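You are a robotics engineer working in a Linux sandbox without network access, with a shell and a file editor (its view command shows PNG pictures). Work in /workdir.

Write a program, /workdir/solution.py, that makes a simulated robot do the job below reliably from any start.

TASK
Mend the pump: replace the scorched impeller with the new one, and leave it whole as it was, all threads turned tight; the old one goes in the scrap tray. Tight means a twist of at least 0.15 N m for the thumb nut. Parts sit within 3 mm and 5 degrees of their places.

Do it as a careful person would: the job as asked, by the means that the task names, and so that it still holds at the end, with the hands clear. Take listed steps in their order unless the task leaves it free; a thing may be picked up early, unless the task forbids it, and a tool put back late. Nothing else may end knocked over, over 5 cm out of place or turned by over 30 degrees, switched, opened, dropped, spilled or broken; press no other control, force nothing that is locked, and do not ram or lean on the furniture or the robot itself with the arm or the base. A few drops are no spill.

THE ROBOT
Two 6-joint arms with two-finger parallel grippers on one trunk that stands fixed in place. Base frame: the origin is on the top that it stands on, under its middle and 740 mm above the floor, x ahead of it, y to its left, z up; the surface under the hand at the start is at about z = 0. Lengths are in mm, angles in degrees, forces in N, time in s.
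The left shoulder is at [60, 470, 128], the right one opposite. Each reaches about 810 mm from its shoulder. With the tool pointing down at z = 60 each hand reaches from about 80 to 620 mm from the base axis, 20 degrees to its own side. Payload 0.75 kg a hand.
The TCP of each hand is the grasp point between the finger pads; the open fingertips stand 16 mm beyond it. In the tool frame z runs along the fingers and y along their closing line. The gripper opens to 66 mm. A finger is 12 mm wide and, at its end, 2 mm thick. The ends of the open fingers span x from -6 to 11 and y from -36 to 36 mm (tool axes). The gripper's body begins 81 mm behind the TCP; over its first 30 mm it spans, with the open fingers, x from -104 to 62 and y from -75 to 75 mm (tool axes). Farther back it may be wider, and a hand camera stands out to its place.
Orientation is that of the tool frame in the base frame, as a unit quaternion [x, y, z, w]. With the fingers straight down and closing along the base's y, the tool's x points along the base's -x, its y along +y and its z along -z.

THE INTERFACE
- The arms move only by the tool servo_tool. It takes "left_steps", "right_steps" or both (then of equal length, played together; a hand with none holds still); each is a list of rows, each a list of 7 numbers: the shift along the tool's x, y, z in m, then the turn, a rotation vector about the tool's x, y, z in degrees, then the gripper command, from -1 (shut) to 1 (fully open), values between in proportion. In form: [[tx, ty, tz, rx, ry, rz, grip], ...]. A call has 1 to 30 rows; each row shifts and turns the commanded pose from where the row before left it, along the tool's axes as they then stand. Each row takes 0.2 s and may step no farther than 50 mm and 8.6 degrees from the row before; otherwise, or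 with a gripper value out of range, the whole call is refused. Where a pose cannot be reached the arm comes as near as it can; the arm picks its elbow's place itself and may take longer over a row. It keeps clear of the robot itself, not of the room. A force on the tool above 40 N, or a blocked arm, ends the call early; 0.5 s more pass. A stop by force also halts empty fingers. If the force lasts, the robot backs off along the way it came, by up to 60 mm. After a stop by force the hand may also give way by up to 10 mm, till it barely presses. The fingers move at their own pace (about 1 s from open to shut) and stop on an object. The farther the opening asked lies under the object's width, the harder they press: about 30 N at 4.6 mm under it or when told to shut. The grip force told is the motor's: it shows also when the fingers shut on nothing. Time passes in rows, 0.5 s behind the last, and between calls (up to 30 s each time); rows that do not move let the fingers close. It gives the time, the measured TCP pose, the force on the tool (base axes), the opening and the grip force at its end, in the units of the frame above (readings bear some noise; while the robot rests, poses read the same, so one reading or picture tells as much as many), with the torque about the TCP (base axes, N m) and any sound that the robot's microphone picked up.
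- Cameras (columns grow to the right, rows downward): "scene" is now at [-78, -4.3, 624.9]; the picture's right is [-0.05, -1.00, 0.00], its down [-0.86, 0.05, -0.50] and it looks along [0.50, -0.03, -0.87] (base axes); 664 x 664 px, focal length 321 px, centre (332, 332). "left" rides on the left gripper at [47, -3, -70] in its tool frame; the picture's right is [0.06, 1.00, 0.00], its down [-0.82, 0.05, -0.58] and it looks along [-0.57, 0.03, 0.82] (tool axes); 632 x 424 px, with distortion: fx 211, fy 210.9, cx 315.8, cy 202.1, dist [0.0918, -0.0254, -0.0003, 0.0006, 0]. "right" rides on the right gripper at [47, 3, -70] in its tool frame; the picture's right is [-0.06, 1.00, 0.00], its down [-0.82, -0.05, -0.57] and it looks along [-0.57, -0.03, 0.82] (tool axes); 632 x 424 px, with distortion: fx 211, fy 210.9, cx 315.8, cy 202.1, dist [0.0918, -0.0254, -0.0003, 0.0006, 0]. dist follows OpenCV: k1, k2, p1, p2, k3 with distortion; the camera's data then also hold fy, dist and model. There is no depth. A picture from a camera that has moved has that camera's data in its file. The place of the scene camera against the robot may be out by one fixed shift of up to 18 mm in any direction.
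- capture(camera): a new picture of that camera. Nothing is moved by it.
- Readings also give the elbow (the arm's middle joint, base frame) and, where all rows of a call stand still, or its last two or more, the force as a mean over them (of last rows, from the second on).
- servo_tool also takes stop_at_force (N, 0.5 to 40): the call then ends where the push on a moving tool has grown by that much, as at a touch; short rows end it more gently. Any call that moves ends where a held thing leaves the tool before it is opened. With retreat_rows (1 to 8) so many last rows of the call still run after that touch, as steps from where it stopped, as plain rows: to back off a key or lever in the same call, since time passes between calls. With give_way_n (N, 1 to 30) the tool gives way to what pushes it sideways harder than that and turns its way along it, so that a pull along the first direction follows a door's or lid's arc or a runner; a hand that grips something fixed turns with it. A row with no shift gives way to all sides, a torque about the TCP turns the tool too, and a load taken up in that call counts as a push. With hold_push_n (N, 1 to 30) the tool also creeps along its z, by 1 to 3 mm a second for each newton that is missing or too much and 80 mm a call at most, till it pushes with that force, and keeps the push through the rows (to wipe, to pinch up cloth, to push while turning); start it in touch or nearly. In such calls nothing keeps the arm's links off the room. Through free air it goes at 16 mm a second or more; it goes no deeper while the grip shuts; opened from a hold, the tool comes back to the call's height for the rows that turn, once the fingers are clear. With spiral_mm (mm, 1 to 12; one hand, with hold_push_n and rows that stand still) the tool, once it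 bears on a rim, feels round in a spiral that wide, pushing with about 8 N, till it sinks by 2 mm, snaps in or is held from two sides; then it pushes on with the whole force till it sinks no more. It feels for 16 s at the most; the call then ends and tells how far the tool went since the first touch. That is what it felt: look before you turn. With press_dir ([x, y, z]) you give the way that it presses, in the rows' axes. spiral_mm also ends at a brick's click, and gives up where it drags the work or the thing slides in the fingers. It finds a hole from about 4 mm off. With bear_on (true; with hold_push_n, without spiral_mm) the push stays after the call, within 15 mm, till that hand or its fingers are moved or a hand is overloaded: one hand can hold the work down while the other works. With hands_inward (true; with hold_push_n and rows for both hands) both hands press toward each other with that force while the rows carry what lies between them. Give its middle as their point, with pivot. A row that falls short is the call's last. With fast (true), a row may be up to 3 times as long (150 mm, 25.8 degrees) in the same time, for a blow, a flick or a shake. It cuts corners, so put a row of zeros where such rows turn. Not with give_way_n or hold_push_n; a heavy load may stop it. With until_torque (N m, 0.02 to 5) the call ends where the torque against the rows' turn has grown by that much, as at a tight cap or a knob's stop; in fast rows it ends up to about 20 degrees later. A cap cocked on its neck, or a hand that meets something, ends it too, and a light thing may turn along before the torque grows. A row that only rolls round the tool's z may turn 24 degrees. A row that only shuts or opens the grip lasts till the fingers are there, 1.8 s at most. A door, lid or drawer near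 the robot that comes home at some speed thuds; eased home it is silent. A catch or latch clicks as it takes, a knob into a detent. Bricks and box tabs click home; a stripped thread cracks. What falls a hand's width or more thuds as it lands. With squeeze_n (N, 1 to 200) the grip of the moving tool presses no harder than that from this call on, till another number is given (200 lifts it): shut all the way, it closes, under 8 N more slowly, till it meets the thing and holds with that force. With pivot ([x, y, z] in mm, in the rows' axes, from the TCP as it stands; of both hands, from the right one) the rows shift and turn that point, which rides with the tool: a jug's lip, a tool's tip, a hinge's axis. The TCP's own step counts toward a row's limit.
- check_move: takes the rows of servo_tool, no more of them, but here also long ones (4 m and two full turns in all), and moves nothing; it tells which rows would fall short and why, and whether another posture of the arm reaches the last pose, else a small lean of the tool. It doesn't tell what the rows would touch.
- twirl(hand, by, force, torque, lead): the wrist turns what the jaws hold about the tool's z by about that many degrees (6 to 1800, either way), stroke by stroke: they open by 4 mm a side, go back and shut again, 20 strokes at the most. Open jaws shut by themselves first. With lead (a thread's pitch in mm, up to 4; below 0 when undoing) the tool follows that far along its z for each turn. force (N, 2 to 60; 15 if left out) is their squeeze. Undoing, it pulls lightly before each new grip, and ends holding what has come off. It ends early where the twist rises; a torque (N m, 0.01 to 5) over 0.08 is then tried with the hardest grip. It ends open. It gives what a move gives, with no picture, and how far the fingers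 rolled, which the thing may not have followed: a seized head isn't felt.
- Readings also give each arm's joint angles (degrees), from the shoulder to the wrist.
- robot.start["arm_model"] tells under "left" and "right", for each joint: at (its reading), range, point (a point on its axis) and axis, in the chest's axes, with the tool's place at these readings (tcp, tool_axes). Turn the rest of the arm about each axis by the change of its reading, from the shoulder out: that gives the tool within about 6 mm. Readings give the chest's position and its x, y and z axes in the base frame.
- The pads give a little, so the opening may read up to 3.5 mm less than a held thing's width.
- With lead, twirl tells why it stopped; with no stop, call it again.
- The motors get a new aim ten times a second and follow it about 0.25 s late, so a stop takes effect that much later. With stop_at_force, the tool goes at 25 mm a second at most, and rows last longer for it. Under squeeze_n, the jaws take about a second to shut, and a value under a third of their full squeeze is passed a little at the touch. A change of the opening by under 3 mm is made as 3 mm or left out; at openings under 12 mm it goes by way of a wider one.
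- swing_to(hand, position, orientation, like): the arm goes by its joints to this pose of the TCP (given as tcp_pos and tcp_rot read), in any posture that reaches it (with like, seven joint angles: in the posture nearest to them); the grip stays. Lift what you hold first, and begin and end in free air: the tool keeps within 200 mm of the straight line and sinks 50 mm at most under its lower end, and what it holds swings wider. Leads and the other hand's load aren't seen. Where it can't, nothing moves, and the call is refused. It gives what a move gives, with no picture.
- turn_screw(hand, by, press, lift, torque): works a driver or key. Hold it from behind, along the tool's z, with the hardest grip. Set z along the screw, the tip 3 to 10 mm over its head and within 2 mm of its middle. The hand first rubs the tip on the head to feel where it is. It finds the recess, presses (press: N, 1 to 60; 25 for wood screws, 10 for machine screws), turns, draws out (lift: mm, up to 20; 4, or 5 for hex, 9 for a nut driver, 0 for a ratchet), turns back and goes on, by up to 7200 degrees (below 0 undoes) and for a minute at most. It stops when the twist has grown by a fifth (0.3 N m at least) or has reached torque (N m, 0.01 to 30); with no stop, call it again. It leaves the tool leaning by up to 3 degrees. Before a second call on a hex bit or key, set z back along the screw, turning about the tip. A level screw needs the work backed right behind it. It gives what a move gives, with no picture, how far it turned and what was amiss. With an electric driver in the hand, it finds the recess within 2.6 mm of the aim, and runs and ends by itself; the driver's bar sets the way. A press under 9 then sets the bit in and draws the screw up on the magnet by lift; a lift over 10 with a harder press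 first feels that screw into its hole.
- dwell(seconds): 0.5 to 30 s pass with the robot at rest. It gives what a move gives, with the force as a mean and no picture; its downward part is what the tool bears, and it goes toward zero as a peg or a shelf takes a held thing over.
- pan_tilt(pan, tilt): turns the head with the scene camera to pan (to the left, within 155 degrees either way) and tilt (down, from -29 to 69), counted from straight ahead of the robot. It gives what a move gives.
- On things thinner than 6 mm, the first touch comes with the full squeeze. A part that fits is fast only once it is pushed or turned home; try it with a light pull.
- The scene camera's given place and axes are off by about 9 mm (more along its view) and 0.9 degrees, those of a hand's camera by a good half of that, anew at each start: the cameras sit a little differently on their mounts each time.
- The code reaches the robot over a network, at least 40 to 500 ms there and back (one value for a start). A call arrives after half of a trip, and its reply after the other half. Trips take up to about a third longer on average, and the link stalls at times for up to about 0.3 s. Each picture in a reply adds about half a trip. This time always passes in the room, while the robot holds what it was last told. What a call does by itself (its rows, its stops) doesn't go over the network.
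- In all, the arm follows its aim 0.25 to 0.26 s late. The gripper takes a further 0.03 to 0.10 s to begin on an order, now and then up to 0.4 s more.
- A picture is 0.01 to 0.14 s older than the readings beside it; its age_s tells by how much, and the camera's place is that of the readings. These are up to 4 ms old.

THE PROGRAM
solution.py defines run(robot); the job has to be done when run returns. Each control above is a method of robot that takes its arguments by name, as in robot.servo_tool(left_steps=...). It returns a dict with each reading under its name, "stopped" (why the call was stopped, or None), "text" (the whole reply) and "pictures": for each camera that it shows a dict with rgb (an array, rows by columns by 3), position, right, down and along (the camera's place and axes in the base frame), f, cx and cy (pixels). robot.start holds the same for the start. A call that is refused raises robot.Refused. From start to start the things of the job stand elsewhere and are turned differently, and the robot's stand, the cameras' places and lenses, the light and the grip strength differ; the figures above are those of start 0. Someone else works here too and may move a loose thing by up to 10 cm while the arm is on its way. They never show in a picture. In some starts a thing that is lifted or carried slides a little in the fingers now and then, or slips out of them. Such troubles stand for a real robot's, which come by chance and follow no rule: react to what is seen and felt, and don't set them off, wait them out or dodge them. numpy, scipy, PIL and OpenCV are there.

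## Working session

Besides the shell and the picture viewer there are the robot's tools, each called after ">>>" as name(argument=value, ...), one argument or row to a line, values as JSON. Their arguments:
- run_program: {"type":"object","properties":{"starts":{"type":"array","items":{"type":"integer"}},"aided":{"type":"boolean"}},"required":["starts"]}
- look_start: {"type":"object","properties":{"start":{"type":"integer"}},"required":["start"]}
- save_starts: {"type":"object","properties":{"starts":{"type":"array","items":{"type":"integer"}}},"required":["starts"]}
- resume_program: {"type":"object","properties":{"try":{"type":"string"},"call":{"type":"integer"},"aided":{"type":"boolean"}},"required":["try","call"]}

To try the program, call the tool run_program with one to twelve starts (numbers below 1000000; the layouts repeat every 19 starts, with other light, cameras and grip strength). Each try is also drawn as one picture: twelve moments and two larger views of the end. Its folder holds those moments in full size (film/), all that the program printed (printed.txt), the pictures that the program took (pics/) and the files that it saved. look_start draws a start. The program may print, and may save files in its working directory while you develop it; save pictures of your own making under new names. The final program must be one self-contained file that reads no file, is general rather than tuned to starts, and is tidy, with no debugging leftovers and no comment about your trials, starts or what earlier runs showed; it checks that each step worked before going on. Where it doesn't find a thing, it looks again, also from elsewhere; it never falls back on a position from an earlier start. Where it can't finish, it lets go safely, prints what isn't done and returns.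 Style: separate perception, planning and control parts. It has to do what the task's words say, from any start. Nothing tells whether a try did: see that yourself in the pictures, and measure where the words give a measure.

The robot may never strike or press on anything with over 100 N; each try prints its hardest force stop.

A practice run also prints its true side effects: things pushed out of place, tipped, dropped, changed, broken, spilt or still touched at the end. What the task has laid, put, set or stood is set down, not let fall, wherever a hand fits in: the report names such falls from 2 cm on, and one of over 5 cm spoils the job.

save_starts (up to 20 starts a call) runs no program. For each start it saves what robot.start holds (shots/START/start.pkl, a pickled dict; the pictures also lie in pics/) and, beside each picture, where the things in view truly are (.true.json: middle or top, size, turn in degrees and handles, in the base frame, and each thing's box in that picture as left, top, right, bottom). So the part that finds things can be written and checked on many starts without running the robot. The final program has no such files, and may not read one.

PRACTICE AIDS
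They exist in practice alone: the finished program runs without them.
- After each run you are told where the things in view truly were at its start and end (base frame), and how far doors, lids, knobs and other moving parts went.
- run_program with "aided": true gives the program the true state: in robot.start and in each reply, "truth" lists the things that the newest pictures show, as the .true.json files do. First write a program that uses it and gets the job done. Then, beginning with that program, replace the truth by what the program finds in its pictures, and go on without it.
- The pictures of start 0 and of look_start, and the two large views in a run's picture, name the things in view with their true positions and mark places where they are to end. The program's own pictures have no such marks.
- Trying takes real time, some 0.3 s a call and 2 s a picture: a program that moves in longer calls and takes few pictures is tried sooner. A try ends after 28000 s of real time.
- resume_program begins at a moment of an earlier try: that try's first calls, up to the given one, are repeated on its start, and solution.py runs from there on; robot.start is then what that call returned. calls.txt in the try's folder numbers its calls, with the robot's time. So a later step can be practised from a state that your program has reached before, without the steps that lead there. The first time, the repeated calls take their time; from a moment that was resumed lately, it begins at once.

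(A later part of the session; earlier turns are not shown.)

```bash
cd /workdir; cat src/4_control.py src/5_planning.py
```

```text
# ========================================================================================= control

class Arm:
    """The kinematics of one arm, for its six joints that move. Joint angles are in radians."""

    MOVING = [0, 1, 3, 4, 5, 6]

    def __init__(self, start, side):
        model, chest = start['arm_model'][side], np.array(start['chest position'])
        self.side = side
        self.home = np.radians(model['at'])[self.MOVING]
        self.limits = np.radians(model['range'])[self.MOVING]
        self.points = np.array(model['point'])[self.MOVING] + chest
        self.axes = unit(np.array(model['axis'])[self.MOVING])
        self.span = np.linalg.norm(np.diff(self.points[[1, 2, 4]], axis=0), axis=1).sum()
        self.tool = make(Rotation.from_matrix(np.transpose(model['tool_axes'])).as_matrix(), model['tcp'] + chest)

    def forward(self, q):
        """The tool's pose and its Jacobian."""
        T, axes, points = np.eye(4), [], []
        for axis, point, angle in zip(self.axes, self.points, q - self.home):
            axes.append(T[:3, :3] @ axis)
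            points.append(apply(T, point))
            R = rot(axis * angle)
            T = T @ make(R, point - R @ point)
        T = T @ self.tool
        return T, np.vstack([np.cross(axes, T[:3, 3] - points).T, np.transpose(axes)])

    def pose(self, q):
        return self.forward(q)[0]

    def _miss(self, q, T):
        pose, J = self.forward(q)
        return np.r_[T[:3, 3] - pose[:3, 3], rotvec(T[:3, :3] @ pose[:3, :3].T)], J

    def inverse(self, T, q):
        """The joint angles near q that come closest to pose T."""
        weight = np.array([1, 1, 1, 200, 200, 200.])
        for _ in range(30):
            miss, J = self._miss(q, T)
            J = J * weight[:, None]
            step = np.linalg.solve(J.T @ J + np.eye(6), J.T @ (miss * weight))
            q = q + step * .3 / max(.3, abs(step).max())
            if abs(step).max() < 1e-6:
                break
        return q

    def solve(self, T):
        """Joint angles for T in the usual posture, and how many degrees the joints have to spare."""
        q = self.inverse(T, self.home)
        q[5] = (q[5] + np.pi) % (2 * np.pi) - np.pi
        spare = np.degrees(np.minimum(q - self.limits[:, 0], self.limits[:, 1] - q))
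        return q, spare if abs(offset(self.pose(q), T)).max() < .5 else np.full(6, -1.)

    def measured(self, reply):
        """The joint angles, sharpened by the finer reading of the tool's pose."""
        q = np.radians(reply[self.side + '_joint angles'])[self.MOVING]
        T = make(Rotation.from_quat(reply[self.side + '_tcp_rot']).as_matrix(), reply[self.side + '_tcp_pos'])
        miss, J = self._miss(q, T)
        weight = 1 / np.array([.05, .05, .05, 6e-4, 6e-4, 6e-4]) ** 2
        return q + np.linalg.solve(J.T @ (J * weight[:, None]) + np.eye(6) / 6e-4 ** 2, J.T @ (weight * miss))


class Hand:
    """Moves one hand, and makes up for its soft, sticking joints and for the errors of its readings.

    read is the tool's pose as the motors tell it and aim the pose commanded; pose is where the
    fingers truly are, as last corrected by sight.
    """

    SLACK = np.radians([.18, 1., .42, .13, .18, .15])      # each joint trails its aim by this much
    SAG = np.radians([0, -.65, .2, 0, -.1, 0])             # and needs this lead to bear the arm
    JITTER = np.radians([.08, .15, .18, .1, .13, .12])     # and ends a move this far off
    JOINT_SETS = [np.array(s, bool) for s in itertools.product((0, 1), repeat=6)][1:]
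    OPEN = 66.

    def __init__(self, robot, side):
        self.robot, self.side, self.arm = robot, side, Arm(robot.start, side)
        self.outward = 1 if side == 'left' else -1
        self.load = self.hold = None        # the thing in the fingers and its pose in the tool's frame
        self._note(robot.start)
        self.aim, self.bias, self.gap_order = self.read, self.SAG, self.OPEN
        self.mount = inv(self.read) @ View(robot.start['pictures'][side]).pose
        self.shift, self.turn = np.zeros(3), np.eye(3)
        self.calibrated = self.parked = False

    @property
    def pose(self):
        return make(self.turn @ self.read[:3, :3], self.read[:3, 3] + self.shift)

    @property
    def load_pose(self):
        return self.pose @ self.hold

    @property
    def blocked(self):
        return abs(self.force[2]) > 9 or np.hypot(*self.force[:2]) > 13

    def _as_read(self, T):
        return make(self.turn.T @ T[:3, :3], T[:3, 3] - self.shift)

    def correct(self, pose):
        """Takes this to be where the tool truly is."""
        self.shift, self.turn = pose[:3, 3] - self.read[:3, 3], pose[:3, :3] @ self.read[:3, :3].T

    def spare(self, T):
        """How many degrees each joint has to spare at pose T; below zero if T is out of reach."""
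        return self.arm.solve(self._as_read(T))[1]

    def reaches(self, *poses):
        return all(self.spare(T).min() > 6 for T in poses)

    def roll_to(self, T):
        """By how many degrees the wrist has to roll to get to pose T."""
        return abs(np.degrees(self.arm.solve(self._as_read(T))[0][5] - self.q[5]))

    def look(self, hide_fingers=True):
        view = View(self.robot.capture(camera=self.side)['pictures'][self.side])
        view.pose = self.pose @ self.mount
        if hide_fingers:
            view.hide_fingers(self.pose, self.gap)
        return view

    def calibrate(self):
        """Finds how the camera sits against the fingers, from pictures of them at three gaps."""
        sights = []
        for gap in (14, 40, self.OPEN):
            self.grip(gap)
            view = self.look(hide_fingers=False)
            view.pose = self.mount
            sights.append((view, self.gap))
        fingers = find_fingers(sights)
        self.calibrated = fingers.holds(.6)
        if self.calibrated:
            self.mount = inv(fingers.pose) @ self.mount

    def _note(self, reply):
        self.q = self.arm.measured(reply)
        self.read = self.arm.pose(self.q)
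        self.gap = reply[self.side + '_finger_gap']
        self.force = np.array(reply[self.side + '_wrist_force'])
        self.twist = reply[self.side + '_torque'][2]
        self.heard = ' '.join(line for line in reply['text'].split('\n') if line.startswith('heard'))

    def _send(self, rows, **options):
        """Plays rows of (shift, turn, gap) in the tool's axes. Gives False if a stop ended them."""
        self.parked = False
        for first in range(0, len(rows), 30):
            steps, aim = [], self.aim
            for shift, turn, gap in rows[first:first + 30]:
                steps.append([float(x) for x in (*np.round(np.divide(shift, 1000), 4), *turn, gap / 33 - 1)])
                aim = aim @ make(rot(np.radians(turn)), shift)
            try:
                reply = self.robot.servo_tool(**{self.side + '_steps': steps}, **options)
            except self.robot.Refused as refusal:
                raise Mishap(f'a move was refused: {refusal}')
            self._note(reply)
            cut_short = reply['stopped'] or 'out of reach' in reply['text']
            self.aim, self.bias = (self.read, self.SAG) if cut_short else (aim, self.bias)
            if self.load and self.gap < self.load.part.gap - 6:
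                lost, self.load = self.load, None
                lost.pose = self.pose @ self.hold
                raise Slip(lost)
            if cut_short and 'until_torque' in options:
                return False
            if cut_short:
                raise Mishap(f'the {self.side} arm was stopped: {reply["stopped"] or "out of reach"}')
        return True

    def _play(self, aims):
        rows, aim = [], self.aim
        for goal in aims:
            for T in between(aim, goal, 45, 8):
                step = inv(aim) @ T
                shift, turn = np.round(step[:3, 3], 1), np.round(np.degrees(rotvec(step[:3, :3])), 2)
                rows.append((shift, turn, self.gap_order))
                aim = aim @ make(rot(np.radians(turn)), shift)
        self._send(rows)

    def route(self, T, step=20):
        """The poses on the straight way to T, with the wrist rolling within its range."""
        goal, spare = self.arm.solve(self._as_read(T))
        if spare.min() < 2:
            raise Mishap(f'the {self.side} arm cannot reach its goal')
        start, way = self.pose[:3, 3], T[:3, 3] - self.pose[:3, 3]
        turn = max(np.degrees(abs(goal - self.q)[[0, 3, 4, 5]].max()), np.linalg.norm(offset(self.pose, T)[3:]))
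        n = int(np.ceil(max(np.linalg.norm(way) / step, turn / 7, 1)))
        return [make(self.turn @ self.arm.pose(self.q + t * (goal - self.q))[:3, :3], start + t * way)
                for t in np.arange(1, n + 1) / n]

    def follow(self, poses, free=True):
        """Runs through the poses, each joint's aim leading by its slack. free: nothing will be touched."""
        path = [self.q]
        for T in poses:
            path.append(self.arm.inverse(self._as_read(T), path[-1]))
        aims, lead = [], np.zeros(6)
        for i in range(1, len(path)):
            ahead = path[min(i + 1, len(poses))] - path[i - 1]
            lead = np.where(abs(ahead) > 2e-4, np.sign(ahead) * self.SLACK, lead)
            if i == 1 and len(poses) > 1:
                aims.append(self.arm.pose(path[0] + self.bias + .8 * lead))
            aims.append(self.arm.pose(path[i] + self.bias + lead))
        self._play(aims)
        if free:
            self.bias = self.bias + .3 * np.clip(path[-1] - self.q, -.03, .03)

    def move(self, T, step=20, free=True):
        self.follow(self.route(T, step), free)

    def settle(self, T, tolerance, tries=10):
        """Nudges the joints that help most, till the tool is at T within the tolerance or is blocked."""
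        scale = np.repeat(tolerance, [2, 1, 2, 1])
        for _ in range(tries):
            if self.blocked or within(offset(self.pose, T), tolerance):
                break
            miss = offset(self.read, self._as_read(T)) / scale
            J = self.arm.forward(self.q)[1] * (np.repeat([1, 180 / np.pi], 3) / scale)[:, None]
            options = []
            for joints in self.JOINT_SETS:
                step = np.zeros(6)
                step[joints] = np.linalg.lstsq(J[:, joints], miss, rcond=None)[0]
                left_over = ((miss - J @ step) ** 2).sum() + .3 * ((J * self.JITTER)[:, joints] ** 2).sum()
                options.append((left_over, step))
            step = min(options, key=lambda option: option[0])[1]
            goal = self.q + step
            self._play([self.arm.pose(goal + self.bias + .8 * np.sign(step) * self.SLACK)])
            self.bias = self.bias + .5 * np.clip(goal - self.q, -.02, .02)

    def push(self, shift, turn=(0, 0, 0)):
        """Shifts the aim and turns it about the load's foot. Gives how far the tool followed in height."""
        before, R = self.pose[2, 3], rot(np.radians(turn))
        lever = self.pose[:3, 3] - self.load_pose[:3, 3] if self.load else np.zeros(3)
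        self._play([make(R @ self.aim[:3, :3], self.aim[:3, 3] + shift + R @ lever - lever)])
        return abs(self.pose[2, 3] - before)

    def relax(self):
        """Takes the aim back to where the tool is, so that it presses on nothing."""
        self._play([self.arm.pose(self.q + self.bias)])

    def roll(self, steps, **options):
        """Rolls about the tool's axis by steps of (angle, gap)."""
        done = self._send([((0, 0, 0), (0, 0, angle), gap) for angle, gap in steps], **options)
        self.gap_order = steps[-1][1]
        return done

    def grip(self, gap):
        self.roll([(0, gap)])

    def release(self, opening):
        self.relax()
        self.load = None
        self.grip(opening)


# ======================================================================================== planning

FALLEN = 35             # a thing that leans by more has fallen over
TOUCH = 2.5             # N beyond the arm's friction


@dataclass(eq=False)
class Thing:
    """A loose thing: on its seat in the pump's frame, or else last seen at pose."""
    part: Part
    seat: np.ndarray = None
    pose: np.ndarray = None


class Block(NamedTuple):
    """An obstacle: a rectangle, widened by a radius, that reaches up to a top."""
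    pose: np.ndarray
    top: float
    radius: float = 0
    half: tuple = (0, 0)

    def distances(self, points):
        out = abs(apply(inv(upright(self.pose)), points)[:, :2]) - self.half
        return np.hypot(*np.maximum(out, 0).T) + np.minimum(out.max(1), 0) - self.radius


@dataclass
class World:
    """What is known of the bench."""
    pump: np.ndarray = None
    mat: np.ndarray = None
    mat_half: np.ndarray = None
    clutter: np.ndarray = None      # points of the mat's level that are better kept away from
    nuts: list = field(default_factory=lambda: [Thing(NUT, seat) for seat in NUT_SEATS])
    housing: Thing = field(default_factory=lambda: Thing(HOUSING, HOUSING_SEAT))
    old: Thing = field(default_factory=lambda: Thing(OLD_IMPELLER, IMPELLER_SEAT))
    new: Thing = field(default_factory=lambda: Thing(NEW_IMPELLER))
    tray: Thing = field(default_factory=lambda: Thing(TRAY))

    @property
    def things(self):
        return [*self.nuts, self.housing, self.old, self.new, self.tray]

    def pose_of(self, thing):
        return thing.pose if thing.seat is None else self.pump @ thing.seat

    def inset(self, point):
        """How far the point lies inside the mat."""
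        return (self.mat_half - abs(apply(inv(self.mat), point)[:2])).min()

    def from_clutter(self, points):
        return cKDTree(self.clutter).query(points[..., :2])[0]

    def avoid(self, points):
        self.clutter = np.vstack([self.clutter, points[..., :2]])

    def pump_shape(self, unsure=None):
        """The motor with all that sits on it; the edges of the unsure thing are left out."""
        shape = Shape().join(MOTOR, at())
        for thing in self.things:
            if thing.seat is not None:
                shape.join(thing.part.shape, thing.seat, edges=thing is not unsure)
        return shape

    def blocks(self, *ignored):
        blocks = [Block(self.pump, 25, half=(55, 70)), Block(self.pump @ at(y=-30), 58, half=(24, 30)),
                  Block(self.pump, 89, 36), *(Block(self.pump @ at(*stud), STUD_TOP, 9) for stud in STUDS)]
        for thing in self.things:
            pose = self.pose_of(thing)
            if pose is None or thing in ignored:
                continue
            top = apply(pose, thing.part.hull)[:, 2].max()
            if thing.part is HOUSING:
                blocks += [Block(pose, top, 14), Block(pose, top - 29, 56),
                           Block(pose @ at(x=-50), top - 32, half=(18, 10))]
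            elif thing.part is TRAY:
                blocks.append(Block(pose, top, half=(60, 48)))
            else:
                blocks.append(Block(thing.part.stood(pose), top, thing.part.radius))
        return blocks

    def landing(self, thing):
        """Where a thing comes down if it falls straight from its pose."""
        place = thing.part.stood(thing.pose)
        tops = [block.top for block in self.blocks(thing) if block.distances(place[None, :3, 3])[0] < 0]
        return at(*place[:2, 3], min(max(tops, default=MAT_Z), place[2, 3]))

    def walls(self):
        """What the hand must keep off: the robot's mast and the leaflet that leans back behind the mat."""
        return [Block(at(), 2000, 45),
                *(Block(self.mat @ at(x=self.mat_half[0] + 114 + .7 * low), top, half=(100, 900))
                  for low, top in ((0, 60), (60, 120), (120, 2000)))]

    def within_bounds(self, point):
        """Whether a loose thing may lie here: on the mat or near it, but not behind it."""
        return self.inset(point) > -130 and apply(inv(self.mat), point)[0] < self.mat_half[0] + 10

    def in_tray(self, thing):
        return thing.pose is not None and self.tray.pose is not None and bool(
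            np.all(abs(apply(inv(self.tray.pose), thing.pose[:3, 3])[:2]) < (42, 30)))


def tool_at(height, yaw):
    """The tool pointing down, with its fingertips at this height."""
    return at(z=height + TIP, yaw=yaw) @ np.diag([-1., 1, -1, 1])


def fingertips(gap):
    return np.array([[PAD[0], side * (gap / 2 + 1), TIP] for side in (1, -1)])


def gripper_points(gap):
    """Points on the outside of the gripper, in the tool's frame."""
    points = []
    for back in range(0, 97, 8):
        widths = np.clip([-2.5 - .38 * back, PAD[0], 9.5 + .25 * back], -28, 28)
        sides = np.outer((1, -1), (gap / 2, gap / 2 + min(2 + .43 * back, 27))).ravel()
        points += itertools.product(widths, sides, [TIP - back])
    points += itertools.product((-25, 0, 25), np.linspace(-77, 77, 11), [-80])
    points += itertools.product((38, 50, 62), (-10, 10), [-72])
    points += itertools.product(np.linspace(-115, -45, 6), (-30, -10, 10, 30), (-100, -150))
    return np.vstack([points, circle(45, 12) + [0, 0, -200]])


def hand_points(hand):
    points = gripper_points(hand.gap)
    if hand.load:
        points = np.vstack([points, apply(hand.hold, hand.load.part.hull)])
    return points


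def clearance(points, blocks):
    return min(np.maximum(block.distances(points), points[:, 2] - block.top).min() for block in blocks)


def lift_needed(points, blocks, margin=18, floor=40):
    lifts = [floor - points[:, 2].min()]
    for block in blocks:
        over = block.distances(points) < margin + 6
        if over.any():
            lifts.append(block.top + margin - points[over, 2].min())
    return max(lifts)


def plan_way(hand, goal, blocks):
    """Poses that lead to the goal over all blocks, and no higher than that takes."""
    poses, points = [hand.pose, *hand.route(goal)], hand_points(hand)
    lowest = min(hand.pose[2, 3], goal[2, 3])
    heights = np.array([max(lowest, T[2, 3] + lift_needed(apply(T, points), blocks)) for T in poses])
    heights[[0, -1]] = np.maximum(heights[[0, -1]], [hand.pose[2, 3], goal[2, 3]])
    steps = np.arange(len(poses))
    heights = (heights - 22 * abs(steps[:, None] - steps)).max(1)
    way = [raised(T, z - T[2, 3]) for T, z in zip(poses, heights)]
    rise = between(hand.pose, way[0], 12, 7) if heights[0] > hand.pose[2, 3] + 1 else []
    drop = between(way[-1], goal, 12, 7) if heights[-1] > goal[2, 3] + 1 else []
    return rise + way[1:] + drop


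def over_mat(tool, gap):
    """How far the hand keeps off the mat, even if it leans a few degrees more than is known."""
    points = gripper_points(gap)
    return (apply(tool, points)[:, 2] - MAT_Z - .13 * (TIP - points[:, 2])).min()


def pick_pose(hand, world, options, points, blocks, lift, extra_costs=None):
    """Of the tool's poses, the one to take: within reach, clear of all blocks and with little roll.

    It has to be within reach when drawn back by lift, too. Gives its index, or None.
    """
    def cost(i):
        T = options[i]
        room = min(clearance(apply(backed(T, h), points), blocks + walls) for h in (0, lift))
        extra = 0 if extra_costs is None else extra_costs[i]
        return 30 * max(0, 18 - room) + hand.roll_to(T) / 3 + 3 * max(0, 25 - hand.spare(T)[5]) + extra

    walls = world.walls()
    usable = [i for i, T in enumerate(options)
              if hand.reaches(T, backed(T, lift)) and clearance(apply(T, points), walls) > 0]
    return min(usable, key=cost, default=None)


def hover_lift(part):
    """How far over its grip the hand stands to look at a part."""
    return part.height - part.hold + 32


def most_level(pose, grips):
    """Those grips in which the fingers close most nearly on a level line."""
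    slopes = np.array([abs((pose @ grip)[2, 1]) for grip in grips])
    return list(itertools.compress(grips, slopes < slopes.min() + .1))


def fallen_grips(part, pose):
    """Grips across the waist of a part that has fallen over, with the fingers clear of the mat."""
    lying, grips = part.laid(pose), []
    for grip in most_level(pose, [at(z=part.hold + 4, yaw=yaw) @ pitched(pitch) @ at(*-PAD)
                                  for yaw in range(0, 360, 15) for pitch in range(0, 360, 10)]):
        rise = max(0, 1.5 - over_mat(lying @ grip, part.opening))
        if rise < 4.5:
            grips.append(inv(lying) @ raised(lying @ grip, rise))
    return grips


def grip_cost(part, grip):
    """Grips from straight above are best; on the housing with the camera over the outlet, where two studs show."""
    return 4 * skew_of(grip) + (400 * (1 + np.cos(np.arctan2(grip[1, 0], grip[0, 0]))) if part is HOUSING else 0)


def plan_grip(hand, world, thing):
    """The tool's pose in the thing's frame for gripping it, or None."""
    part, pose = thing.part, world.pose_of(thing)
    if tilt_of(pose) > FALLEN:
        grips = fallen_grips(part, pose)
    else:
        grips = most_level(pose, [tool_at(part.hold, yaw) for yaw in part.grips])
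    tools, costs, blocks = [pose @ grip for grip in grips], [grip_cost(part, grip) for grip in grips], []
    if grips and thing.seat is None:
        room = world.from_clutter(np.array([apply(T, fingertips(part.opening)) for T in tools])).min(1)
        costs, blocks = costs + 10 * np.maximum(0, 18 - room), world.blocks(thing)
    best = pick_pose(hand, world, tools, gripper_points(part.opening), blocks, hover_lift(part), costs)
    return None if best is None else grips[best]


def plan_put(hand, world, places, blocks):
    """Of the places for the hand's load, the one to take, or None."""
    part = hand.load.part
    best = pick_pose(hand, world, [T @ inv(hand.hold) for T in places], gripper_points(part.opening), blocks, 60)
    return None if best is None else places[best]


def plan_set_down(hand, world, spot, blocks):
    """How to put the load on a spot of the mat: upright, or as nearly so as the hand can turn it. Or None."""
    part, grip = hand.load.part, inv(hand.hold)
    for lean in np.arange(0, max(skew_of(grip), 1), 5):
        leaning = part.laid(make(rot(np.radians(lean) * unit(np.cross([0, 0, 1], grip[:3, 2]) + 1e-9)), 0), 0)
        if skew_of(grip) < FALLEN or over_mat(spot @ leaning @ grip, part.opening) > -1:
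            place = plan_put(hand, world, [T @ leaning for T in turns_of(spot, 30)], blocks)
            if place is not None:
                return place
    return None


def giving_way(force, limit=3):
    """The shift that eases a sideways force."""
    return .3 * beyond(force[:2], limit)


def plan_push(part, miss, force, home):
    """The next shift and turn of a load on its way down to a seat, which it misses by this offset.

    Where it bears on a rim it is kept there lightly and drawn across the middle, till it drops in.
    """
    bears = force[2] > TOUCH
    if miss[2] < part.entry - 5:
        sideways = giving_way(force)
    else:
        sideways = .4 * beyond(force[:2], 5) - (unit(miss[:2]) if bears else .5 * miss[:2])
    if bears and not home:
        down = np.clip(.4 * (2.5 * TOUCH - force[2]), -2, 1.5)
    else:
        down = 1 if -1 < miss[2] - part.entry < 4 and np.hypot(*miss[:2]) > .8 else 3
    return [*sideways, -down], -.3 * beyond(miss[3:], .5)


def turns_of(pose, step):
    return [pose @ at(yaw=yaw) for yaw in range(0, 360, step)]


def ease(hand, poses):
    """How easily the hand gets to the poses of its TCP, pointing down: the least joint reserve."""
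    return min(hand.spare(make(tool_at(0, 0)[:3, :3], T[:3, 3]))[:5].min() for T in poses)


def plan_parking(world, thing, hands):
    """A free spot on the mat, near the pump and within easy reach of all these hands. Or None.

    Nuts leave the best spot for the housing free.
    """
    part, blocks = thing.part, world.blocks(thing)
    if part is NUT and world.housing.seat is not None:
        reserved = plan_parking(world, world.housing, hands)
        blocks += [] if reserved is None else [Block(reserved, 0, HOUSING.radius)]
    grid = np.mgrid[-world.mat_half[0]:world.mat_half[0]:10, -world.mat_half[1]:world.mat_half[1]:10]
    spots = apply(world.mat, np.pad(grid.reshape(2, -1).T, ((0, 0), (0, 1))))
    for hand in hands:
        spots = spots[np.hypot(*(spots - hand.arm.points[0])[:, :2].T) < hand.arm.span]
    inset = np.array([world.inset(spot) for spot in spots]) - part.radius
    room = np.min([block.distances(spots) for block in blocks], 0) - part.radius
    tidy = world.from_clutter(spots) - part.radius
    from_pump = np.hypot(*(spots - world.pump[:3, 3])[:, :2].T)
    wishes = (inset, 40), (room, 42), (tidy, 25), (from_pump, 150)
    cost = from_pump + 20 * sum(np.maximum(0, wanted - value) for value, wanted in wishes)
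    for margin, reserve in ((0, 20), (0, 10), (-.25 * part.radius, 10)):
        for i in np.argsort(cost):
            spot = at(*spots[i])
            tools = [raised(spot, part.hold + TIP + h) for h in (0, 70)]
            if min(inset[i], room[i] - 10, tidy[i] - 4) > margin and all(ease(h, tools) > reserve for h in hands):
                return spot
    return None
```

```bash
cd /workdir; cat src/1_geometry.py src/2_models.py
```

```text
"""Mends the pump.

The three thumb nuts and the housing come off and are parked on the mat, the scorched impeller goes
into the scrap tray, the new one is pushed onto the shaft, and housing and nuts go back on.

The scene camera tells roughly where things are. For all close work, edge models of the parts are
fitted to the hand camera's pictures, and the pump is the reference that corrects the arms' readings.
Lengths are in mm and angles in degrees; a pose is a 4 x 4 matrix.
"""
import contextlib
import itertools
from dataclasses import dataclass, field
from typing import NamedTuple

import cv2
import numpy as np
from scipy.spatial import cKDTree
from scipy.spatial.transform import Rotation


class Trouble(Exception):
    """The job cannot be finished."""


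class Mishap(Trouble):
    """A step went wrong, but may be tried again."""


class Slip(Mishap):
    """A thing has left the fingers."""

    def __init__(self, thing):
        super().__init__(f'the {thing.part.name} slipped out of the fingers')
        self.thing = thing


class PumpLost(Mishap):
    """The pump is not seen where it stood."""


# ======================================================================================== geometry

def rot(v):
    return cv2.Rodrigues(np.asarray(v, float))[0]


def rotvec(R):
    return Rotation.from_matrix(R).as_rotvec()


def make(R, p):
    T = np.eye(4)
    T[:3, :3], T[:3, 3] = R, p
    return T


def at(x=0., y=0., z=0., yaw=0.):
    return make(rot([0, 0, np.radians(yaw)]), [x, y, z])


def inv(T):
    return make(T[:3, :3].T, -T[:3, :3].T @ T[:3, 3])


def apply(T, points):
    return np.asarray(points) @ T[:3, :3].T + T[:3, 3]


def unit(v):
    return np.asarray(v, float) / np.linalg.norm(v, axis=-1, keepdims=True)


def beyond(values, limit):
    """By how much each value exceeds the limit, either way."""
    return values - np.clip(values, -limit, limit)


def shifted(T, d):
    return make(T[:3, :3], T[:3, 3] + d)


def raised(T, height):
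    return shifted(T, [0, 0, height])


def backed(T, distance):
    """The tool drawn back along its fingers."""
    return T @ at(z=-distance)


def pitched(angle):
    return make(rot([0, np.radians(angle), 0]), 0)


def nudged(T, x, centre):
    """T shifted by x[:3] and turned about centre by x[3:] (radians), all in its own frame."""
    R = rot(x[3:])
    return T @ make(R, centre - R @ centre + x[:3])


def offset(A, B):
    """The shift and the turn that lead from pose A to pose B, in the outer frame's axes."""
    return np.r_[B[:3, 3] - A[:3, 3], np.degrees(rotvec(B[:3, :3] @ A[:3, :3].T))]


def within(error, tolerance):
    """Whether an offset keeps to a tolerance: sideways, in height, in tilt and in yaw."""
    sizes = np.hypot(*error[:2]), abs(error[2]), np.hypot(*error[3:5]), abs(error[5])
    return bool(np.all(np.less(sizes, tolerance)))


def apart(A, B):
    return float(np.hypot(*(A[:2, 3] - B[:2, 3])))


def yaw_of(T):
    return float(np.degrees(np.arctan2(T[1, 0] - T[0, 1], T[0, 0] + T[1, 1])))


def tilt_of(T):
    return float(np.degrees(np.arccos(np.clip(T[2, 2], -1, 1))))


def skew_of(grip):
    """By how much a grip (or a hold) differs from one that comes straight down on a thing."""
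    return 180 - tilt_of(grip)


def upright(T):
    return at(*T[:3, 3], yaw_of(T))


def between(A, B, step, turn):
    """Poses on the straight way from A to B, at most step mm and turn degrees apart."""
    r, d = rotvec(A[:3, :3].T @ B[:3, :3]), B[:3, 3] - A[:3, 3]
    n = int(np.ceil(max(np.linalg.norm(d) / step, np.degrees(np.linalg.norm(r)) / turn, 1)))
    return [make(A[:3, :3] @ rot(r * i / n), A[:3, 3] + d * i / n) for i in range(1, n + 1)]


def circle(radius, n, span=(0, 360)):
    a = np.radians(span[0] + (span[1] - span[0]) * (np.arange(n) + .5) / n)
    return radius * np.column_stack([np.cos(a), np.sin(a), 0 * a])


def rectangle(x, y, half_x, half_y):
    return np.array([[-1, -1], [1, -1], [1, 1], [-1, 1]]) * [half_x, half_y] + [x, y]


# ============================================================================= models of the things

class Shape:
    """A rigid thing: convex solids, which hide what lies behind them, and the edges to look for.

    Of a solid, the edges named are looked for: t for top, b for bottom, s for a cylinder's sides
    and o for its outline, which runs along the top on the far side and along the bottom on the near side.
    """

    def __init__(self):
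        self.cylinders, self.prisms, self.hulls, self.flanks = [], [], [], []
        self.points, self.tangents, self.backs = np.zeros((3, 0, 3))

    def _add_edges(self, points, tangents, backs):
        """An edge counts only for an eye on the side that its back points to."""
        self.points = np.vstack([self.points, points])
        self.tangents = np.vstack([self.tangents, tangents])
        self.backs = np.vstack([self.backs, backs])

    def _add_rim(self, points, tangents, drop):
        """A counter-clockwise edge, or the outline of a wall that drops from it."""
        inward = np.cross([0, 0, drop], tangents)
        self._add_edges(points, tangents, inward)
        if drop:
            self._add_edges(points - [0, 0, drop], tangents, -inward)

    def ring(self, centre, radius, n, span=(0, 360), drop=0):
        spokes = circle(1, n, span)
        self._add_rim(centre + radius * spokes, np.cross([0, 0, 1], spokes), drop)

    def line(self, a, b, n, drop=0):
        way = np.subtract(b, a)
        self._add_rim(a + np.outer((np.arange(n) + .5) / n, way), np.tile(unit(way), (n, 1)), drop)

    def cylinder(self, xy, radius, z0, z1, edges='', n=20, n_side=6):
        self.cylinders.append((inv(at(*xy)), radius, z0, z1))
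        self.hulls.append(np.vstack([circle(radius, 16) + [*xy, z] for z in (z0, z1)]))
        for edge, z, drop in (('t', z1, 0), ('b', z0, 0), ('o', z1, z1 - z0)):
            if edge in edges:
                self.ring([*xy, z], radius, n, drop=drop)
        if 's' in edges:
            self.flanks.append((at(*xy), radius, np.linspace(z0, z1, n_side + 2)[1:-1]))

    def prism(self, corners, z0, z1, edges='', n=20):
        """The corners run counter-clockwise."""
        a = np.array(corners, float)
        b = np.roll(a, -1, 0)
        normals = unit(np.cross(np.column_stack([b - a, np.zeros(len(a))]), [0, 0, 1]))
        self.prisms.append((np.vstack([normals, [0, 0, 1], [0, 0, -1]]),
                            np.r_[(normals[:, :2] * a).sum(1), z1, -z0]))
        self.hulls.append(np.array([[*p, z] for p in a for z in (z0, z1)]))
        if 't' in edges:
            for p, q in zip(a, b):
                self.line([*p, z1], [*q, z1], n)

    def join(self, other, T, edges=True):
        R = T[:3, :3]
        self.cylinders += [(F @ inv(T), *size) for F, *size in other.cylinders]
        self.prisms += [(N @ R.T, d + N @ R.T @ T[:3, 3]) for N, d in other.prisms]
        self.hulls += [apply(T, hull) for hull in other.hulls]
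        if edges:
            self.flanks += [(T @ F, *size) for F, *size in other.flanks]
            self._add_edges(apply(T, other.points), other.tangents @ R.T, other.backs @ R.T)
        return self

    def hides(self, points, eye, skin=.25):
        """Which of the points lie behind a solid, seen from the eye."""
        hidden = np.zeros(len(points), bool)
        for F, radius, z0, z1 in self.cylinders:
            p = apply(F, points)
            d = apply(F, eye) - p + 1e-9
            a, b = (d[:, :2] ** 2).sum(1), (p[:, :2] * d[:, :2]).sum(1)
            square = b * b - a * ((p[:, :2] ** 2).sum(1) - (radius - skin) ** 2)
            root = np.sqrt(np.maximum(square, 0))
            s0, s1 = (z0 + skin - p[:, 2]) / d[:, 2], (z1 - skin - p[:, 2]) / d[:, 2]
            enter = np.maximum(np.maximum((-b - root) / a, np.minimum(s0, s1)), 0)
            leave = np.minimum(np.minimum((-b + root) / a, np.maximum(s0, s1)), 1)
            hidden |= (square > 0) & (enter < leave)
        for N, d in self.prisms:
            rate = (eye - points) @ N.T + 1e-9
            s = (d - skin - points @ N.T) / rate
            enter = np.maximum(np.where(rate < 0, s, 0).max(1), 0)
            hidden |= enter < np.minimum(np.where(rate > 0, s, 1).min(1), 1)
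        return hidden

    def edges(self, eye):
        """Points and tangents of the edges in sight from the eye."""
        counted = ((eye - self.points) * self.backs).sum(1) >= 0
        points, tangents = [self.points[counted]], [self.tangents[counted]]
        for F, radius, heights in self.flanks:
            x, y, _ = apply(inv(F), eye)
            spread = np.arccos(radius / max(np.hypot(x, y), radius))
            for a in np.arctan2(y, x) + np.array([spread, -spread]):
                points.append(apply(F, [[radius * np.cos(a), radius * np.sin(a), z] for z in heights]))
                tangents.append(np.tile(F[:3, 2], (len(heights), 1)))
        points, tangents = np.vstack(points), np.vstack(tangents)
        seen = ~self.hides(points, eye)
        return points[seen], tangents[seen]


MAT_Z = 11.             # the top of the green mat, on which everything stands
TIP = 16.               # the fingertips lie this far beyond the TCP
PAD = np.array([3.5, 0, TIP - 4.5])     # between the ends of the pads, in the tool's frame
STUD_ANGLES = (0, 115, -115)
STUDS = [48 * np.array([np.cos(a), np.sin(a)]) for a in np.radians(STUD_ANGLES)]
STUD_TOP = 123.
THREAD_LENGTH = 4.8     # a nut this far over its seat is off the thread


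def motor_shape():
    """The motor on its plate. The origin lies on the table, under the shaft."""
    s, thickness, lobe, body = Shape(), 6, 8.8, 35.9
    s.prism(rectangle(0, 0, 54.5, 69.35), MAT_Z, 24.4, 't', n=24)
    s.prism(rectangle(0, 0, 24, 30), 20, 55)
    s.prism(rectangle(0, -44, 20, 16), 20, 58)
    corners = []
    for i in range(3):
        a, b, c = (STUDS[k % 3] for k in (i - 1, i, i + 1))
        normals = [unit([d[1], -d[0]]) for d in (b - a, c - b)]
        first, last = (np.degrees(np.arctan2(n[1], n[0])) for n in normals)
        s.ring([*b, 85], lobe, 8, (first, first + (last - first) % 360), thickness)
        for stretch in ((0, .22), (.78, 1)):
            s.line(*([*(b + (c - b) * t + lobe * normals[1]), 85] for t in stretch), 7, thickness)
        s.ring([0, 0, 85], body, 9, (last - 18, last + 18), thickness)
        corners += [b + lobe * n for n in (normals[0], unit(sum(normals)), normals[1])]
        s.cylinder(b, 2.44, 85, 119, 's', n_side=10)
        s.cylinder(b, 1.47, 119, STUD_TOP, 't', n=8)
    s.prism(corners, 85 - thickness, 85)
    s.cylinder([0, 0], body, 85 - thickness, 85)
    s.cylinder([0, 0], 27.75, 85, 88.26, 't', n=44)
    return s


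def housing_shape():
    s = Shape()
    for stud, angle in zip(STUDS, STUD_ANGLES):
        s.cylinder(stud, 7.56, 0, 26.2, 'ts')
        s.ring([*stud, 26.2], 3.08, 12)
        s.prism(apply(at(yaw=angle), np.pad(rectangle(36, 0, 6, 2), ((0, 0), (0, 1))))[:, :2], 0, 24)
    s.cylinder([0, 0], 32.6, 0, 3, 'b', n=60)
    s.cylinder([0, 0], 31, 3, 26.4, 'ts', n=60)
    s.cylinder([0, 0], 12.77, 26, 51, 's')
    s.cylinder([0, 0], 12.98, 51, 56.24, 't', n=36)
    s.ring([0, 0, 56.24], 9.83, 30)
    outlet = Shape()
    outlet.cylinder([0, 0], 9.49, 26, 62, 's', n_side=14)
    outlet.cylinder([0, 0], 10, 62, 68)
    return s.join(outlet, make(rot([0, -np.pi / 2, 0]), [0, 0, 12.75]))


def nut_shape():
    s = Shape()
    s.cylinder([0, 0], 11.37, 4.3, 14, 'tbs', n=36, n_side=3)
    s.cylinder([0, 0], 7, 0, 4.3, 'bs', n=22, n_side=2)
    for z in (0, 14):
        s.ring([0, 0, z], 2.7, 12)
    return s


def impeller_shape():
    s, vane = Shape(), Shape()
    s.cylinder([0, 0], 22.03, 0, 2.5, 'o', n=48)
    s.cylinder([0, 0], 7.4, 0, 15.8, 't', n=24)
    s.cylinder([0, 0], 6.31, 0, 17, 't')
    vane.prism(rectangle(13.72, 0, 7.72, 1.2), 0, 11.9)
    for y in (-1.2, 1.2):
        vane.line([8, y, 11.9], [20.5, y, 11.9], 6)
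    for yaw in range(0, 360, 90):
        s.join(vane, at(yaw=yaw))
    return s


def tray_shape():
    s = Shape()
    for k in (1, -1):
        s.line([-50, 47.5 * k, 28], [50, 47.5 * k, 28], 20)
        s.line([60 * k, -38, 28], [60 * k, 38, 28], 16)
    s.hulls.append(np.array([[*p, 28] for p in rectangle(0, 0, 60, 47.5)]))
    return s


def finger_shape(gap):
    """The fingers as the hand camera sees them, in the tool's frame."""
    s = Shape()
    corners = np.array([[8.42, 2.06, TIP], [8.42, -.1, TIP], [-1.34, -.1, TIP],
                        [-17.82, 4.56, -30], [13.76, 13.14, -10]]) + [0, gap / 2, 0]
    for side in (1, -1):
        c = corners * [1, side, 1]
        s.line(c[1], c[2], 6)
        s.line(c[0], c[4], 20)
        s.line(c[2], c[3], 30)
        s.hulls.append(c)
    return s


@dataclass(frozen=True, eq=False)
class Part:
    """A kind of loose thing. Its frame lies in the middle of its foot, z up."""
    name: str
    shape: Shape
    colour: str
    radius: float
    height: float
    middle: float           # the height of what the cameras mostly see of it
    area: float             # of what they see, in square mm
    symmetry: int           # it looks the same after a turn by this angle
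    plumb: float            # a measured lean below this angle is put down to noise
    grips: tuple = ()       # the yaws of the tool at which it can be gripped
    hold: float = 0         # the height of the fingertips when they grip it
    gap: float = 0          # the fingers' gap on it
    opening: float = 0      # and around it
    entry: float = 0        # it first meets the pump this far over its seat
    falls: tuple = ()       # the tilts at which it may lie after a fall, each with a turn about its axis

    @property
    def centre(self):
        return np.array([0, 0, self.middle])

    @property
    def hull(self):
        return np.vstack(self.shape.hulls)

    def laid(self, T, level=MAT_Z):
        """T raised or lowered till the part lies on the level."""
        return raised(T, level - apply(T, self.hull)[:, 2].min())

    def stood(self, T):
        """T made upright about the part's centre."""
        return at(*(apply(T, self.centre) - self.centre), yaw_of(T))


NUT = Part('thumb nut', nut_shape(), 'brass', 11.4, 14, 11, 480, 15, 11,
           tuple(range(0, 360, 15)), hold=4.8, gap=21.3, opening=32, entry=12,
           falls=((45, 0), (90, 0), (180, 0)))
HOUSING = Part('housing', housing_shape(), 'white', 62, 56, 26, 4500, 360, 0,
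               (0, 25, -25), hold=30, gap=23.8, opening=42, entry=38)
NEW_IMPELLER, OLD_IMPELLER = (
    Part(name, impeller_shape(), colour, 22, 17, 6, 1500, 90, 5,
         (0, 90, 180, 270), hold=1.5, gap=42.3, opening=52, entry=14,
         falls=((92, 0), (122, 45), (153, 45), (162, 0), (180, 0)))
    for name, colour in (('new impeller', 'blue'), ('scorched impeller', 'brown')))
TRAY = Part('scrap tray', tray_shape(), 'red', 70, 28, 20, 11400, 180, 20)
TRAY_FLOOR = 4.

MOTOR = motor_shape()
MOTOR_CENTRE = np.array([0, 0, 100.])
IMPELLER_SEAT, HOUSING_SEAT = at(z=89.3), at(z=85)
NUT_SEATS = [at(*stud, 111, angle) for stud, angle in zip(STUDS, STUD_ANGLES)]
```

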